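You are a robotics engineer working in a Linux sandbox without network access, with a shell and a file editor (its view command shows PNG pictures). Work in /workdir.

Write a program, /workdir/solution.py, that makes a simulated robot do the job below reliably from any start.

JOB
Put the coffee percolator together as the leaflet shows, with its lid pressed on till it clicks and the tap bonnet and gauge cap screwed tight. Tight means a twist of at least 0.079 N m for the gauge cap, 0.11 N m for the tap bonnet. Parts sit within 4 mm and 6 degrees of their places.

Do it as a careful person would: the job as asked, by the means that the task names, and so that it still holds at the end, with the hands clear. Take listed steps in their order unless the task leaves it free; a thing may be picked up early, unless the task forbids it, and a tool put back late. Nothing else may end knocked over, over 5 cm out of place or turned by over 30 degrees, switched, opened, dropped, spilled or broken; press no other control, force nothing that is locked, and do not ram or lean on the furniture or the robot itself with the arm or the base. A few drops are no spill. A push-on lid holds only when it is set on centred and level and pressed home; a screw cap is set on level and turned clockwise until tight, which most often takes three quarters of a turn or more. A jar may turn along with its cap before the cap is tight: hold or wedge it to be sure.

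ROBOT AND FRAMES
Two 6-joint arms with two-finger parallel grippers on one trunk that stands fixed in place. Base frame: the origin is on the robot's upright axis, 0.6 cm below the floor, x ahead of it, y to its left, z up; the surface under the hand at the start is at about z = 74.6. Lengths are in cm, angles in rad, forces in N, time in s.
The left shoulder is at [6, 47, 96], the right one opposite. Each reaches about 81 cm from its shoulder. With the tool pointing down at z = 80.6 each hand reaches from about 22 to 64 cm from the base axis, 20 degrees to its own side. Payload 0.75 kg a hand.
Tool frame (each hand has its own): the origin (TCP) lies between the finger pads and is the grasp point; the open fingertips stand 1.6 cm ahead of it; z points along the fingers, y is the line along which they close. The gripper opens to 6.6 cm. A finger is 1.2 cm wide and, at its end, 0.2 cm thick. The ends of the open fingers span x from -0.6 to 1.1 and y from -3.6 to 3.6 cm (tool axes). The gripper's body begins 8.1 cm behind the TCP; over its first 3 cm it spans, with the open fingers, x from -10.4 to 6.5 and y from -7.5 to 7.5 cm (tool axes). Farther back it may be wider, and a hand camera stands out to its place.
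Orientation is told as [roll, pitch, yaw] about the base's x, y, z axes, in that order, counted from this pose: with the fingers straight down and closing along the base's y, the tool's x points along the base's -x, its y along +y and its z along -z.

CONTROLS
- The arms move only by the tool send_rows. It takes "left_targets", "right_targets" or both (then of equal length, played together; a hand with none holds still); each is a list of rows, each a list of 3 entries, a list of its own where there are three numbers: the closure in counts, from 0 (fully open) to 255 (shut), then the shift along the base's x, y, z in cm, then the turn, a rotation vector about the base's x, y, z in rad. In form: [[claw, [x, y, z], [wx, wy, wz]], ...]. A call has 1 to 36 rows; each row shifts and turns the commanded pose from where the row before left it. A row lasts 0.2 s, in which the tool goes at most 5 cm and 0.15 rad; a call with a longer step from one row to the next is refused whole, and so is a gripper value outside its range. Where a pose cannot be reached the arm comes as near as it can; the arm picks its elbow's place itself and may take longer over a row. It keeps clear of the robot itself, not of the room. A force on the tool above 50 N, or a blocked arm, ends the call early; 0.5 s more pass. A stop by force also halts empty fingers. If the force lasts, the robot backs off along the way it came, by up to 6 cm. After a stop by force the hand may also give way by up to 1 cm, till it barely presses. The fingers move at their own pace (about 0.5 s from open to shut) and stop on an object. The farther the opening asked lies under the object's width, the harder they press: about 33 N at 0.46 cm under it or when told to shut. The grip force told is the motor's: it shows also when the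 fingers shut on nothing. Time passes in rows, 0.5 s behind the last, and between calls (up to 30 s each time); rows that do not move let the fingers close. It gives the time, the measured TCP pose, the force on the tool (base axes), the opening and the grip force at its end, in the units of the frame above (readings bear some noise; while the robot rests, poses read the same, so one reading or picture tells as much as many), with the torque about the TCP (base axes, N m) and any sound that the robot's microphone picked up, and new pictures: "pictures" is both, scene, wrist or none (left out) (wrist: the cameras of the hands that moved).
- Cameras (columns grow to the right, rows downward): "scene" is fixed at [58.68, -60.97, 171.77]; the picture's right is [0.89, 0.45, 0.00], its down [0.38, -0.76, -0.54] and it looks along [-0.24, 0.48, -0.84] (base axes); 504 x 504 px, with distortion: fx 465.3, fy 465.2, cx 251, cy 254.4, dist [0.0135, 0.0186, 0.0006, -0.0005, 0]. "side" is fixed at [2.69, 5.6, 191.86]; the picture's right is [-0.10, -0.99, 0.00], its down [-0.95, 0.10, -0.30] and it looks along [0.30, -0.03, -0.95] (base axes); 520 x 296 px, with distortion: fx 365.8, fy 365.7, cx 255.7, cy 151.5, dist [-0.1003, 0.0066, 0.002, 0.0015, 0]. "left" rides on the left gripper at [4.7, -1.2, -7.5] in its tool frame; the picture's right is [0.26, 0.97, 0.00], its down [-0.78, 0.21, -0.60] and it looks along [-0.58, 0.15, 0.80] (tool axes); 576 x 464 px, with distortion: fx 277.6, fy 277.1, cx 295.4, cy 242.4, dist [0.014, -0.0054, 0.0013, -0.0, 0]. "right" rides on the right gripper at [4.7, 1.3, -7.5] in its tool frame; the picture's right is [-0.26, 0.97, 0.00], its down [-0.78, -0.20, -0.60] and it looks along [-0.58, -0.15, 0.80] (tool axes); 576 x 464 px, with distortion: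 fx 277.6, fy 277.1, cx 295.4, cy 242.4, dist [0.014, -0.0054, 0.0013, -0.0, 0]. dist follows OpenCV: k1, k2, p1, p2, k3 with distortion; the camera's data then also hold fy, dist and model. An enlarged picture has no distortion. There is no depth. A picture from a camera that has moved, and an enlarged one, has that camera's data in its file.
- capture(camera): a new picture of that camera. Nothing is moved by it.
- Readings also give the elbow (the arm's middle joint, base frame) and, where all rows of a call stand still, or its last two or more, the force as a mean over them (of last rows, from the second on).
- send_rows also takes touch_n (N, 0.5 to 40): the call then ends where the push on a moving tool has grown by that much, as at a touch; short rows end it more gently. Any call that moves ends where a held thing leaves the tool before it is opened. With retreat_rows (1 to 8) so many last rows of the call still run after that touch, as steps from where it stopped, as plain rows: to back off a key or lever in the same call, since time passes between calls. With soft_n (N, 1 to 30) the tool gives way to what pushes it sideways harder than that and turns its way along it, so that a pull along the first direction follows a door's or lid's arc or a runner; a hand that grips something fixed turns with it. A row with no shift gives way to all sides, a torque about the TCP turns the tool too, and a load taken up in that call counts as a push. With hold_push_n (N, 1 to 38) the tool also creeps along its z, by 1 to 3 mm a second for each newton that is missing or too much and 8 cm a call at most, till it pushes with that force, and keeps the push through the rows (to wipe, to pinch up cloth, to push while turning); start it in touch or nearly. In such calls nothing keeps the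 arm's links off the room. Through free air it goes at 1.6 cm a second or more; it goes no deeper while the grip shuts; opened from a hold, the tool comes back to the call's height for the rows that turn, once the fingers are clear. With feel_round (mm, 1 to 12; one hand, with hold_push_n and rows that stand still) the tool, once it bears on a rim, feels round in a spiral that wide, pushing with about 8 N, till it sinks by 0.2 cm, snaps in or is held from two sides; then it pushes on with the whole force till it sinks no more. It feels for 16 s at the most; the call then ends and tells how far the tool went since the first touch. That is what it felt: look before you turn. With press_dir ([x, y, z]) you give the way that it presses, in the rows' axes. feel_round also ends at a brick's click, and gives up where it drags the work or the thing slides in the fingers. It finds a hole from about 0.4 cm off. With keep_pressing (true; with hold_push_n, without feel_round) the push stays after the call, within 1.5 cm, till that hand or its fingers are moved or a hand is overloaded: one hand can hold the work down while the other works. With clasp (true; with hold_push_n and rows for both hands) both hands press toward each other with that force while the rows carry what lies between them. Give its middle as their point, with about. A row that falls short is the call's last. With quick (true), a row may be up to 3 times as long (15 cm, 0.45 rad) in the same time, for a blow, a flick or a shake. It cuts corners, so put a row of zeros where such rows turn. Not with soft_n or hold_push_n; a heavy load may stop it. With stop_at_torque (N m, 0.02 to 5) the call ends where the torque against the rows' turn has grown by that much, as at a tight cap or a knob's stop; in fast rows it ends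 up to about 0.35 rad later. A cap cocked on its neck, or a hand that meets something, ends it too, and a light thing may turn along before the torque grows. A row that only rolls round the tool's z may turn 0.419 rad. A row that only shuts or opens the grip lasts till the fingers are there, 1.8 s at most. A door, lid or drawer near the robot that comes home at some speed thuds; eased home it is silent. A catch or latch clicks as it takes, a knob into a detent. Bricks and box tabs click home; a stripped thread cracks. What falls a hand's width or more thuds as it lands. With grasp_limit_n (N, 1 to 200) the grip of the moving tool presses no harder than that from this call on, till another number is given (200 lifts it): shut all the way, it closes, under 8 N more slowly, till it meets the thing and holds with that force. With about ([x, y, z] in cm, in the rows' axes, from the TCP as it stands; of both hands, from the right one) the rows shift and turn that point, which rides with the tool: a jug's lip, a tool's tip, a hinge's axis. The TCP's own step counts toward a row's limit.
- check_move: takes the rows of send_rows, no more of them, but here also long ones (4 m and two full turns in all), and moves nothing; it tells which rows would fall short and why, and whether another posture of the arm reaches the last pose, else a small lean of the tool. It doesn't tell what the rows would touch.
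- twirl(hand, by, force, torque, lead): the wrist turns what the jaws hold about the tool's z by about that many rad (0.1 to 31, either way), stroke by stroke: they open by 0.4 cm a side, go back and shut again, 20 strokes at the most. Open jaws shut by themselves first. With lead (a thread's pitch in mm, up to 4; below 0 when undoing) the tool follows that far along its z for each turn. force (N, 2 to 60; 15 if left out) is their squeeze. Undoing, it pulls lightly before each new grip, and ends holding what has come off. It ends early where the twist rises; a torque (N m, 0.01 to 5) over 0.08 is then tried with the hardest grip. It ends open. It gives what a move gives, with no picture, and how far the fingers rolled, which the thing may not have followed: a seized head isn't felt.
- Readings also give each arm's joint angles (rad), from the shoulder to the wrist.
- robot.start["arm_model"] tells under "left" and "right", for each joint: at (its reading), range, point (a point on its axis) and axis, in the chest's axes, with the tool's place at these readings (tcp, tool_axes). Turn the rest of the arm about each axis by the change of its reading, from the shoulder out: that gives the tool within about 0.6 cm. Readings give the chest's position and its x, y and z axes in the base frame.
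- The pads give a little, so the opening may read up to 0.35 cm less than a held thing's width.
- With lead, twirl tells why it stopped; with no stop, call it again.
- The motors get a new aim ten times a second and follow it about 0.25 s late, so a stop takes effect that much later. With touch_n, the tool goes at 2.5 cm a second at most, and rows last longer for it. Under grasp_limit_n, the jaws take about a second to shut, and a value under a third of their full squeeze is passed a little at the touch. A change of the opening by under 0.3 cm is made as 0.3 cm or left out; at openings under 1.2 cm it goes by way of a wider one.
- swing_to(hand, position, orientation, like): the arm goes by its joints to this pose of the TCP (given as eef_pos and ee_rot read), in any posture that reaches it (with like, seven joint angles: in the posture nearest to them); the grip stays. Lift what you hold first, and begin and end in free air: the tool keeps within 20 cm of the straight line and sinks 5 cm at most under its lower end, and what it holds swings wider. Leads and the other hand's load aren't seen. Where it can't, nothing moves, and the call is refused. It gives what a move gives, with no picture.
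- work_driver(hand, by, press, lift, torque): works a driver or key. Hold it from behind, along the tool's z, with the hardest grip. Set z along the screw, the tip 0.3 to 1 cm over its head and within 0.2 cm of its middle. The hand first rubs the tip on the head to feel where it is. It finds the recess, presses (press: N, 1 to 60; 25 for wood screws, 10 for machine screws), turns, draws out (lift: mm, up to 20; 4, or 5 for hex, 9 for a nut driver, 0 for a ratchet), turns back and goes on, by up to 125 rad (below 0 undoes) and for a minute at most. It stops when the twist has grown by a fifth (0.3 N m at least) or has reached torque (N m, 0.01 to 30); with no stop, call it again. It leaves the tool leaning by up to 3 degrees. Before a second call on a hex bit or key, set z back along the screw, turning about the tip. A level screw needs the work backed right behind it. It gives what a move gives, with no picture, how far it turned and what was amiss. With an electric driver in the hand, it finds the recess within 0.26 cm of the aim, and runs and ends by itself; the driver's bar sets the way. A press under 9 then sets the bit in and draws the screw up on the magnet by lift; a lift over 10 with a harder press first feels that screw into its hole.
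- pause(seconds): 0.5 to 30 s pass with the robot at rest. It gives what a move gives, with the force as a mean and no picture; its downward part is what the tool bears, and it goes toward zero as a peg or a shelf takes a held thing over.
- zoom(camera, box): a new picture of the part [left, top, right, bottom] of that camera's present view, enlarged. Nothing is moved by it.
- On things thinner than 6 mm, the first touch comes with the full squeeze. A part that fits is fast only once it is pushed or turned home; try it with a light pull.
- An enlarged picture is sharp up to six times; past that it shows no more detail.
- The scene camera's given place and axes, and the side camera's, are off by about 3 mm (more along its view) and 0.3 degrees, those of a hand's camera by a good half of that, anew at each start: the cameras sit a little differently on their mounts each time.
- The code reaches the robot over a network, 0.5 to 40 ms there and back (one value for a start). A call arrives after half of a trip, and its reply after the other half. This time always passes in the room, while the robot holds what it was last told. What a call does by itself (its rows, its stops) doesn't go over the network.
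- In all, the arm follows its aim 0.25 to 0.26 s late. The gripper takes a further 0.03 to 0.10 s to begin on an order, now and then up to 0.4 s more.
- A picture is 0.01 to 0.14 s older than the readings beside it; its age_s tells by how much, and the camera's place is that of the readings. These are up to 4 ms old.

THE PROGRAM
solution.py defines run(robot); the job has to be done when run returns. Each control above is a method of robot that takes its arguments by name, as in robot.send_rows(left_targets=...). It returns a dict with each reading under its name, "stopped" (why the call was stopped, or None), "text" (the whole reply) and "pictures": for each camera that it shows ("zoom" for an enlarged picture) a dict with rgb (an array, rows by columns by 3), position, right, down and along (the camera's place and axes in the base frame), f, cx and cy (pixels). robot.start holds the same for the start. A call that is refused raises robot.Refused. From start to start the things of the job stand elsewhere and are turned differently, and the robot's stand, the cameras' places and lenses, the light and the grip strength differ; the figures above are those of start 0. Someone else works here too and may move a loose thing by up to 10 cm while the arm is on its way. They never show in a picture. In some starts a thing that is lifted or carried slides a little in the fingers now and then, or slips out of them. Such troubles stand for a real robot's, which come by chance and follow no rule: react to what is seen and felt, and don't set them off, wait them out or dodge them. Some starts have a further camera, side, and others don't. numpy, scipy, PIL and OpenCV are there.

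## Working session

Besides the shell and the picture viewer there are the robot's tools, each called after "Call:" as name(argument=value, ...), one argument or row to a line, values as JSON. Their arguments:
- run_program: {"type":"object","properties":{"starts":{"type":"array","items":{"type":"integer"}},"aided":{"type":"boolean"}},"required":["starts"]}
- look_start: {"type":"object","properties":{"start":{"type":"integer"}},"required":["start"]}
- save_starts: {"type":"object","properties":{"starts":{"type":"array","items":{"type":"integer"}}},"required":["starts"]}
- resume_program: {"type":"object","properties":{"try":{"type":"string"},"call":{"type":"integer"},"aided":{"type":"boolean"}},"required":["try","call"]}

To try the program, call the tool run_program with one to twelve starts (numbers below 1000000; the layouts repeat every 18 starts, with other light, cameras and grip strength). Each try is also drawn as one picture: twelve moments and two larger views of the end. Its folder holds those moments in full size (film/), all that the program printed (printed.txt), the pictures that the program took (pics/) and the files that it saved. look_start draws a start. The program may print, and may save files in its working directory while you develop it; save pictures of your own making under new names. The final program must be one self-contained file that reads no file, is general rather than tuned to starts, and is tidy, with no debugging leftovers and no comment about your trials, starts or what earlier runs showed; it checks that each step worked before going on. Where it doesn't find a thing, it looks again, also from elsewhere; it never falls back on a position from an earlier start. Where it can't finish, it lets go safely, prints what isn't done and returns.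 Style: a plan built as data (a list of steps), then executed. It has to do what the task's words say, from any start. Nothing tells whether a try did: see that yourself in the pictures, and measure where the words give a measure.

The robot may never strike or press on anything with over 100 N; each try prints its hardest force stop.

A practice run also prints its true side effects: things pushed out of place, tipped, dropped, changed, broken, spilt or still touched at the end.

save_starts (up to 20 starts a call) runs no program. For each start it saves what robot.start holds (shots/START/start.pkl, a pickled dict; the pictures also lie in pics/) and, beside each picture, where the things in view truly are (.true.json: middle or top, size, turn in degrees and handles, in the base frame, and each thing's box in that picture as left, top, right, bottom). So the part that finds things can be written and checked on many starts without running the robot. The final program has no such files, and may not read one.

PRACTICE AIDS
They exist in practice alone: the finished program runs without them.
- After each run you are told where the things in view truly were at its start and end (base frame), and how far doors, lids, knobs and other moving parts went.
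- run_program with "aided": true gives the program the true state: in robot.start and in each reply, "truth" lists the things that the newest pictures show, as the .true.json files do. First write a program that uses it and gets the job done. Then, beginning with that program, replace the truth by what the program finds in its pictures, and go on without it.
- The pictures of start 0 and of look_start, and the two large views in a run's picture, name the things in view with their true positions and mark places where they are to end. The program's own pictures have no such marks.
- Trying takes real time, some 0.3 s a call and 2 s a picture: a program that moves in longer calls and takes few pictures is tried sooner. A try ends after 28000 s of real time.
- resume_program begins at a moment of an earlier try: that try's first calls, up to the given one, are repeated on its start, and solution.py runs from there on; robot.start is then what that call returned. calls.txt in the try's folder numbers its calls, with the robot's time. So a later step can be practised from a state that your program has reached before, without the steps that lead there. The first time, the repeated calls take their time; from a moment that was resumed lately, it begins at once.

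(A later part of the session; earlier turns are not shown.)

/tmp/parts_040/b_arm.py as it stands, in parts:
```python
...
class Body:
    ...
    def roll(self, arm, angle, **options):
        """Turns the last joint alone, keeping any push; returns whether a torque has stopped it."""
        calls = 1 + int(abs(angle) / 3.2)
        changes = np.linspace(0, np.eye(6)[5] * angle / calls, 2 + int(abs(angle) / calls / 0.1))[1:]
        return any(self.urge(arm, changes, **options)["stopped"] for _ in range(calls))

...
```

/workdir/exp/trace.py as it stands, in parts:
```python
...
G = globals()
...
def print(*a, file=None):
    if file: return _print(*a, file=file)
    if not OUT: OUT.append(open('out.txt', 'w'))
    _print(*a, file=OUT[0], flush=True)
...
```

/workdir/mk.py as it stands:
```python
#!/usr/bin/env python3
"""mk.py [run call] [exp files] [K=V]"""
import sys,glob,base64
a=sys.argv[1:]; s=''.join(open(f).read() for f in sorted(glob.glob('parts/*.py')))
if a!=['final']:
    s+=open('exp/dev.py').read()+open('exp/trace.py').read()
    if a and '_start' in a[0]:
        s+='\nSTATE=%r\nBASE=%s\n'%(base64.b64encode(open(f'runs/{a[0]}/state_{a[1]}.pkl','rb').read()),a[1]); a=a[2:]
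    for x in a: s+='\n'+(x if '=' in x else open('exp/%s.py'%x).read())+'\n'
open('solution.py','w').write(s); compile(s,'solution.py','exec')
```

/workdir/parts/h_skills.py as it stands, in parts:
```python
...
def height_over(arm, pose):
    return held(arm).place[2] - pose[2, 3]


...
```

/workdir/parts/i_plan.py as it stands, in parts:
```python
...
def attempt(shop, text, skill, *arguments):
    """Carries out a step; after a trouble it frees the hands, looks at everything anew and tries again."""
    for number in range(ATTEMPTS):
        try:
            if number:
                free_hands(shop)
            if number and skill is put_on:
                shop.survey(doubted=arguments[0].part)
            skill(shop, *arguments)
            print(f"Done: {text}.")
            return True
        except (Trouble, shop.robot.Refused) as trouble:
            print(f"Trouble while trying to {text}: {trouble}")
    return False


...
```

```bash
cd /workdir && cat exp/trace.py | cut -c1-220
```

```text
import io, base64, traceback, sys
G = globals()
class P_(pickle.Pickler):
    def persistent_id(s, o):
        if isinstance(o, Logged): return '@robot'
        if isinstance(o, (type, Shape)):
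            for k, v in list(G.items()):
                if v is o and (isinstance(o, Shape) or o.__module__ == Shape.__module__): return k
class U_(pickle.Unpickler):
    def persistent_load(s, k): return s.robot if k == '@robot' else G[k]
def dump(x):
    with open('state_%d.pkl' % RB.n, 'wb') as f: P_(f).dump(x)
FITS = []; SHOP = None
def tr(name):
    for n, k, r in RB.log[::-1]:
        for t in r.get('truth') or []:
            if t['name'] == name: return t
def relt(shape):
    T = {n: tr(n) for n in (POT.name, shape.name)}
    if not all(T.values()): return None
    W = true_things(T); return (inverse(W[POT].pose) @ W[shape].pose)[:3, 3], T[shape.name]['tilt']
_fit = fit
def fit(thing, views, leeway, others=()):
    r = _fit(thing, views, leeway, others); who = [f.name for f in traceback.extract_stack()[:-1] if f.name not in ('fit_firmly', '<genexpr>')][-1]
    if who != 'check_swivel' and (len(views) < 7 or who == 'locate') and (leeway.shifts[0] != 0.04 or r.share < .35):
        print('    #%d fit %s %s share %.2f n %d d %s turn %s' % (RB.n, who, thing.shape.name, r.share, r.expected, r.thing.place - thing.place, rotvec(r.thing.pose[:3, :3] @ thing.pose[:3, :3].T) / DEG))
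        cv2.imwrite('fit_%03d_%s.jpg' % (RB.n, thing.shape.name.split()[-1]), np.hstack([drawn(v, [r.thing], others, crop=1.3) for v in views])[..., ::-1])
    return r
_settle = Body.settle
def settle_(s, arm, goal, point, tol):
    n = RB.n; m = _settle(s, arm, goal, point, tol); print('    #%d settle tol %.3f in %d: %s' % (RB.n, tol, RB.n - n, m)); return m
Body.settle = settle_
_glide = Body.glide
def glide_(s, arm, goal, *a, **k):
    r = _glide(s, arm, goal, *a, **k); who = sys._getframe(1).f_code.co_name
    if who != 'settle':
        p = arm.load.pose if arm.load else frame()
        print('    #%d glide %s miss %s turn %s F %s' % (RB.n, who, (arm.pose @ p - goal @ p)[:3, 3], rotvec(arm.pose[:3, :3] @ goal[:3, :3].T) / DEG, arm.force), ('in pot %s' % (inverse(s.pot.pose) @ arm.pose @ p)[:3, 3
    return r
Body.glide = glide_
def wrap_(name, after):
    f = G[name]
    def g(*a, **k):
        r = f(*a, **k); after(r, *a); return r
    G[name] = g
wrap_('take_hold', lambda r, shop, plan: print('  #%d hold %s %s pitch %.0f opening %.2f q %s' % (RB.n, plan.arm.side, plan.thing.shape.name, np.arccos(-plan.grasp[2, 2]) / DEG, plan.arm.opening, plan.arm.joints)))
wrap_('check_load', lambda r, shop, arm: print('  #%d load at %s axis %s' % (RB.n, carry(arm.load.pose, np.array([arm.load.grip.place]))[0], arm.load.pose[:3, 2])))
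wrap_('find_on_seat', lambda r, shop, arm, seat, near: print('  #%d SEAT %s' % (RB.n, seat.part.name), r and (r.place - part_at(shop, seat, seat.home).place), r and '%.1f' % (angle_between(r.axis, Z) / DEG), 'true', relt
wrap_('line_up', lambda r, shop, arm, seat: (dump((shop, STEP, (arm, r))), print('  #%d state lined up' % RB.n)))
wrap_('sink', lambda r, shop, arm, pose, aim, *_: print('  #%d SUNK %s to %.2f aim %.2f off %s' % (RB.n, arm.load.shape.name, r, aim, (held(arm).place - pose[:3, 3])[:2])))
wrap_('calibrate', lambda r, arms, views: print('  met', r, [a.offsets / DEG for a in arms]))
_find = TableMap.find
def find_(s, shape, others):
    R = sorted(_find(s, shape, others), key=lambda r: -r.share); r = R[0]; t = tr(shape.name); w = t and list(true_things({t['name']: t}).values())[0]
    print('  FIND %s %.2f at %s tilt %.0f' % (shape.name, r.share, r.thing.middle, angle_between(r.thing.axis, Z) / DEG), t and 'off %s' % (r.thing.middle - w.middle), 'next %.2f' % max([o.share for o in R if norm(o.thin
TableMap.find = find_
_urge = Body.urge
def urge_(s, arm, *a, **k):
    try: return _urge(s, arm, *a, **k)
    finally: print('    #%d urge %s F %s T %s' % (RB.n, sys._getframe(1).f_code.co_name, arm.force, arm.torque), 'in pot %s' % (inverse(s.pot.pose) @ arm.pose @ (arm.load.pose if arm.load else frame(1.6 * Z)))[:3, 3], 'l
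Body.urge = urge_
def begin(robot):
    global RB, SHOP, STEP
    RB = Logged(robot); extra = None
    if G.get('STATE'):
        u = U_(io.BytesIO(base64.b64decode(STATE))); u.robot = RB; SHOP, STEP, extra = u.load(); RB.base = BASE
        SHOP.__dict__.setdefault('doubted', []); SHOP.pot_slips = G.get('SLIPS', SHOP.__dict__.get('pot_slips', False)); [a.__dict__.setdefault('tried', []) for a in SHOP.arms]
    else: SHOP, STEP = Workshop(RB), 0
    return SHOP, STEP, extra
_survey = Workshop.survey
def survey_(s, doubted=None):
    _survey(s, doubted); dump((s, STEP, None)); print('  #%d state surveyed' % RB.n)
Workshop.survey = survey_
_free = free_hands
def free_hands(shop):
    dump((shop, STEP, 'trouble')); print('  #%d state trouble' % RB.n); _free(shop)
def steps(shop, first, last=99):
    global STEP
    for STEP in range(first, min(last + 1, len(PLAN))):
        print('== #%d step %d %s  cpu %.0f mem %d %s' % (RB.n, STEP, PLAN[STEP][0], time.process_time(), __import__('resource').getrusage(0).ru_maxrss / 1024, time.strftime('%H:%M'))); dump((shop, STEP, None))
        if not attempt(shop, *PLAN[STEP]):
            attempt(shop, *PLAN[-1]); _print('FAILED at step', STEP); break
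    print('== #%d end' % RB.n); dump((shop, STEP + 1, None))
def show_arms(shop):
    for a in shop.arms: print(a.side, a.offsets / DEG)
_print = print; OUT = []
def print(*a, file=None):
    if file: return _print(*a, file=file)
    if not OUT: OUT.append(open('out.txt', 'w'))
    _print(*a, file=OUT[0], flush=True)
def run(robot):
    try: main(*begin(robot))
    except Exception: print(traceback.format_exc()[-500:]); _print('#%d' % RB.n, traceback.format_exc().split('\n')[-2])
    finally: RB.save()
def main(shop, step, extra):
    if extra == 'trouble': free_hands(shop); shop.survey()
    steps(shop, step, G.get('LAST', 99))
```

```bash
cd /workdir && sed -n 100,241p parts/b_arm.py
```

```text
        q = self.solve(goal)
        q[:3] = np.where(np.abs(q - self.joints) < 0.004, self.joints, q)[:3]
        return self.nudged(q, point, (carry(goal, point[None]) - carry(self.forward(q), point[None]))[0])

    def set_opening(self, opening):
        self.claw = int(round(255 * (1 - np.clip(opening / OPEN, 0, 1))))

    def changes(self, path):
        """The changes of command that lead through true joint angles, and the lead at their end.

        The command runs ahead of each joint by the dead band of its friction.
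        """
        aims, last, lead = [], self.joints, np.clip(self.slack, -DEAD_BAND, DEAD_BAND)
        for q in path:
            step = q - last
            moving = np.abs(step) > 0.002
            lead, last = np.where(moving, np.sign(step) * DEAD_BAND, lead), np.where(moving, q, last)
            aims.append(q + lead)
        return aims - self.joints - self.slack, lead

    def rows(self, changes, rest):
        """Rows that change the command by these angles, followed by so many that stand still."""
        poses = self.told_pose(self.command + np.r_[np.zeros((1, 6)), changes])
        shifts = np.diff(poses[:, :3, 3], axis=0)
        turns = rotvec(poses[1:, :3, :3] @ np.swapaxes(poses[:-1, :3, :3], 1, 2))
        return [[self.claw, s.tolist(), t.tolist()] for s, t in zip(shifts, turns)] + [[self.claw, [0] * 3, [0] * 3]] * rest

    def count_rows(self, start, end, pace):
        poses = self.forward(np.linspace(start, end, 9))
        shift = norm(np.diff(poses[:, :3, 3], axis=0)).max()
        turn = norm(rotvec(poses[1:, :3, :3] @ np.swapaxes(poses[:-1, :3, :3], 1, 2))).max()
        return 1 + int(max(8 * shift / pace, 8 * turn / 0.1, np.abs(end - start).max() / 0.14))


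def camera_pose(picture):
    axes = np.array([picture["right"], picture["down"], picture["along"]]).T
    return frame(picture["position"], Rotation.from_matrix(axes).as_matrix())


class Body:
    """Both arms, moved by way of the robot's controls."""

    def __init__(self, robot):
        self.robot = robot
        self.arms = [Arm(side, robot.start) for side in SIDES]
        self.has_clicked = False

    def call(self, control, **arguments):
        reply = getattr(self.robot, control)(**arguments)
        for arm in self.arms:
            arm.read(reply)
        self.has_clicked |= any(sound in (reply.get("heard") or "") for sound in ("snap", "click"))
        return reply

    def send(self, changes, rest, **options):
        """Changes the commands of arms row by row; a row that is out of reach is the last."""
        aims = {arm: arm.motors + arm.slack for arm in changes}
        rows = {f"{arm.side}_targets": arm.rows(angles, rest) for arm, angles in changes.items()}
        reply = self.call("send_rows", **rows, **options)
        fell_short = re.search(r"(\w+ hand out of reach)\D*(\d+)", reply["text"])
        for arm, angles in changes.items():
            change = angles[:fell_short and int(fell_short[2])][-1]
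            if reply["stopped"]:
                arm.command, arm.slack = arm.motors, np.zeros(6)
            else:
                arm.command, arm.slack = arm.command + change, aims[arm] + change - arm.motors
        if fell_short or reply["stopped"] and not ("stop_at_torque" in options and "torque" in reply["stopped"]):
            raise Trouble(reply["stopped"] or fell_short[1])
        return reply

    def play(self, paths, rest=0, touching=False, **options):
        """Moves arms through equally long lists of true joint angles, one row for each.

        In free air, what a joint lags beyond its dead band is sag, which later moves make up for.
        """
        for arm, path in paths.items():
            if arm.margin(path[-1]) < min(arm.margin(arm.joints) - 0.05, -0.2):
                raise Trouble(f"the goal of the {arm.side} hand is beyond its reach")
        length = len(next(iter(paths.values())))
        for first in range(0, max(length - 1, 1), MAX_ROWS - rest - 1):
            changes, leads, before = {}, {}, {arm: arm.motors for arm in paths}
            for arm, path in paths.items():
                changes[arm], leads[arm] = arm.changes(path[first:first + MAX_ROWS - rest])
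            reply = self.send(changes, rest, **options)
            for arm, lead in () if touching else leads.items():
                sliding = (arm.motors - before[arm]) * lead > 0.004 * DEAD_BAND
                arm.slack = np.clip(arm.slack + 0.7 * sliding * (lead - arm.slack), -DEAD_BAND, DEAD_BAND)
        return reply

    def glide(self, arm, goal, pace=1.5, **options):
        """Moves the tool along a straight line."""
        start = arm.pose
        turn = norm(rotvec(goal[:3, :3] @ start[:3, :3].T))
        count = 1 + int(max(norm(goal[:3, 3] - start[:3, 3]) / pace, turn / 0.09))
        return self.play({arm: arm.solve(between(start, goal, np.arange(1, count + 1) / count))}, **options)

    def settle(self, arm, goal, point, tolerance):
        """Corrects until a point of the tool frame is where the goal has it, and returns by how much it is off.

        Every move ends with some scatter, so a correction goes only part of the way.
        """
        for share in (1, 0.8, 0.6, 0.5, 0.5, 0.5, 0.5, 0.5):
            self.glide(arm, arm.forward(arm.joints + share * (arm.trimmed(goal, point) - arm.joints)), pace=0.6, rest=2)
            miss = (carry(arm.pose, point[None]) - carry(goal, point[None]))[0]
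            if share < 1 and norm(miss) > 0.7 or norm(arm.force) > 25:
                raise Trouble(f"something holds the {arm.side} hand {norm(miss):.1f} cm off its goal")
            if norm(miss[:2]) < tolerance and abs(miss[2]) < tolerance + 0.1:
                break
        return miss

    def urge(self, arm, changes, **options):
        """Adds to the motors' command row by row, so that a push that the arm gives is kept."""
        return self.send({arm: changes}, 3, **options)

    def push(self, arm, point, force):
        """Adds so much to the downward push at a point of the tool frame."""
        return self.urge(arm, np.linspace(0, arm.leaning(point, -force * Z), 4 + int(abs(force) / 3))[1:])

    def roll(self, arm, angle, **options):
        """Turns the last joint alone, keeping any push; returns whether a torque has stopped it."""
        calls = 1 + int(abs(angle) / 3.2)
        changes = np.linspace(0, np.eye(6)[5] * angle / calls, 2 + int(abs(angle) / calls / 0.1))[1:]
        return any(self.urge(arm, changes, **options)["stopped"] for _ in range(calls))

    def stir(self, arm, point, radius):
        """Leads a point of the tool frame round by the wrist, in a spiral that widens and narrows again."""
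        shares = np.linspace(0, 1, 33)
        shifts = radius * np.sin(math.pi * shares[:, None] ** 1.5) * heading(4.5 * math.tau * shares)
        return self.urge(arm, arm.nudged(arm.joints, point, shifts) - arm.joints)

    def swing(self, goals, pace=3.0, **options):
        """Moves one arm or both straight through joint space."""
        count = max(arm.count_rows(arm.joints, q, pace) for arm, q in goals.items())
        return self.play({arm: np.linspace(arm.joints, q, count + 1)[1:] for arm, q in goals.items()}, **options)

    def relax(self, arm):
        """Ends any push of the arm."""
        self.play({arm: [arm.joints]}, rest=3, touching=True)

    def grip(self, arm, opening):
        arm.set_opening(opening)
        self.relax(arm)
```

```bash
cd /workdir && cat > exp/neg.py <<'E'
import inspect
_tt = takes_thread; NEG = set()
def takes_thread(shop, arm, seat, axis):
    angle, h0 = arm.motors[5], height_over(arm, axis)
    r = _tt(shop, arm, seat, axis)
    print('  #%d THREAD %s %s %.2f -> %.2f turned %.2f' % (RB.n, seat.part.name, r, h0, height_over(arm, axis), arm.motors[5] - angle))
    if r and G.get('FORCE') and int(abs(RB.start['left_wrist_force'][0]) * 10 + .5) % 3 == 0 and seat.part not in NEG:
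        NEG.add(seat.part); print('  FORCED NEG'); shop.roll(arm, angle - 0.1 - arm.motors[5]); return False
    return r
E
./mk.py neg FORCE=True
```

```text
(no output)
```

Call:
run_program(
  starts=[184,180,188,182,46,190,191,192,194,196,197,202],
  aided=true,
)

```text
start 184: the simulator could not run this start; take another

start 180: the simulator could not run this start; take another

start 188: the simulator could not run this start; take another

start 182: the simulator could not run this start; take another

start 46: the simulator could not run this start; take another

start 190: the simulator could not run this start; take another

start 191: the simulator could not run this start; take another

start 192: the simulator could not run this start; take another

start 194: the simulator could not run this start; take another

start 196: the simulator could not run this start; take another

start 197: the simulator could not run this start; take another

start 202: the simulator could not run this start; take another
```

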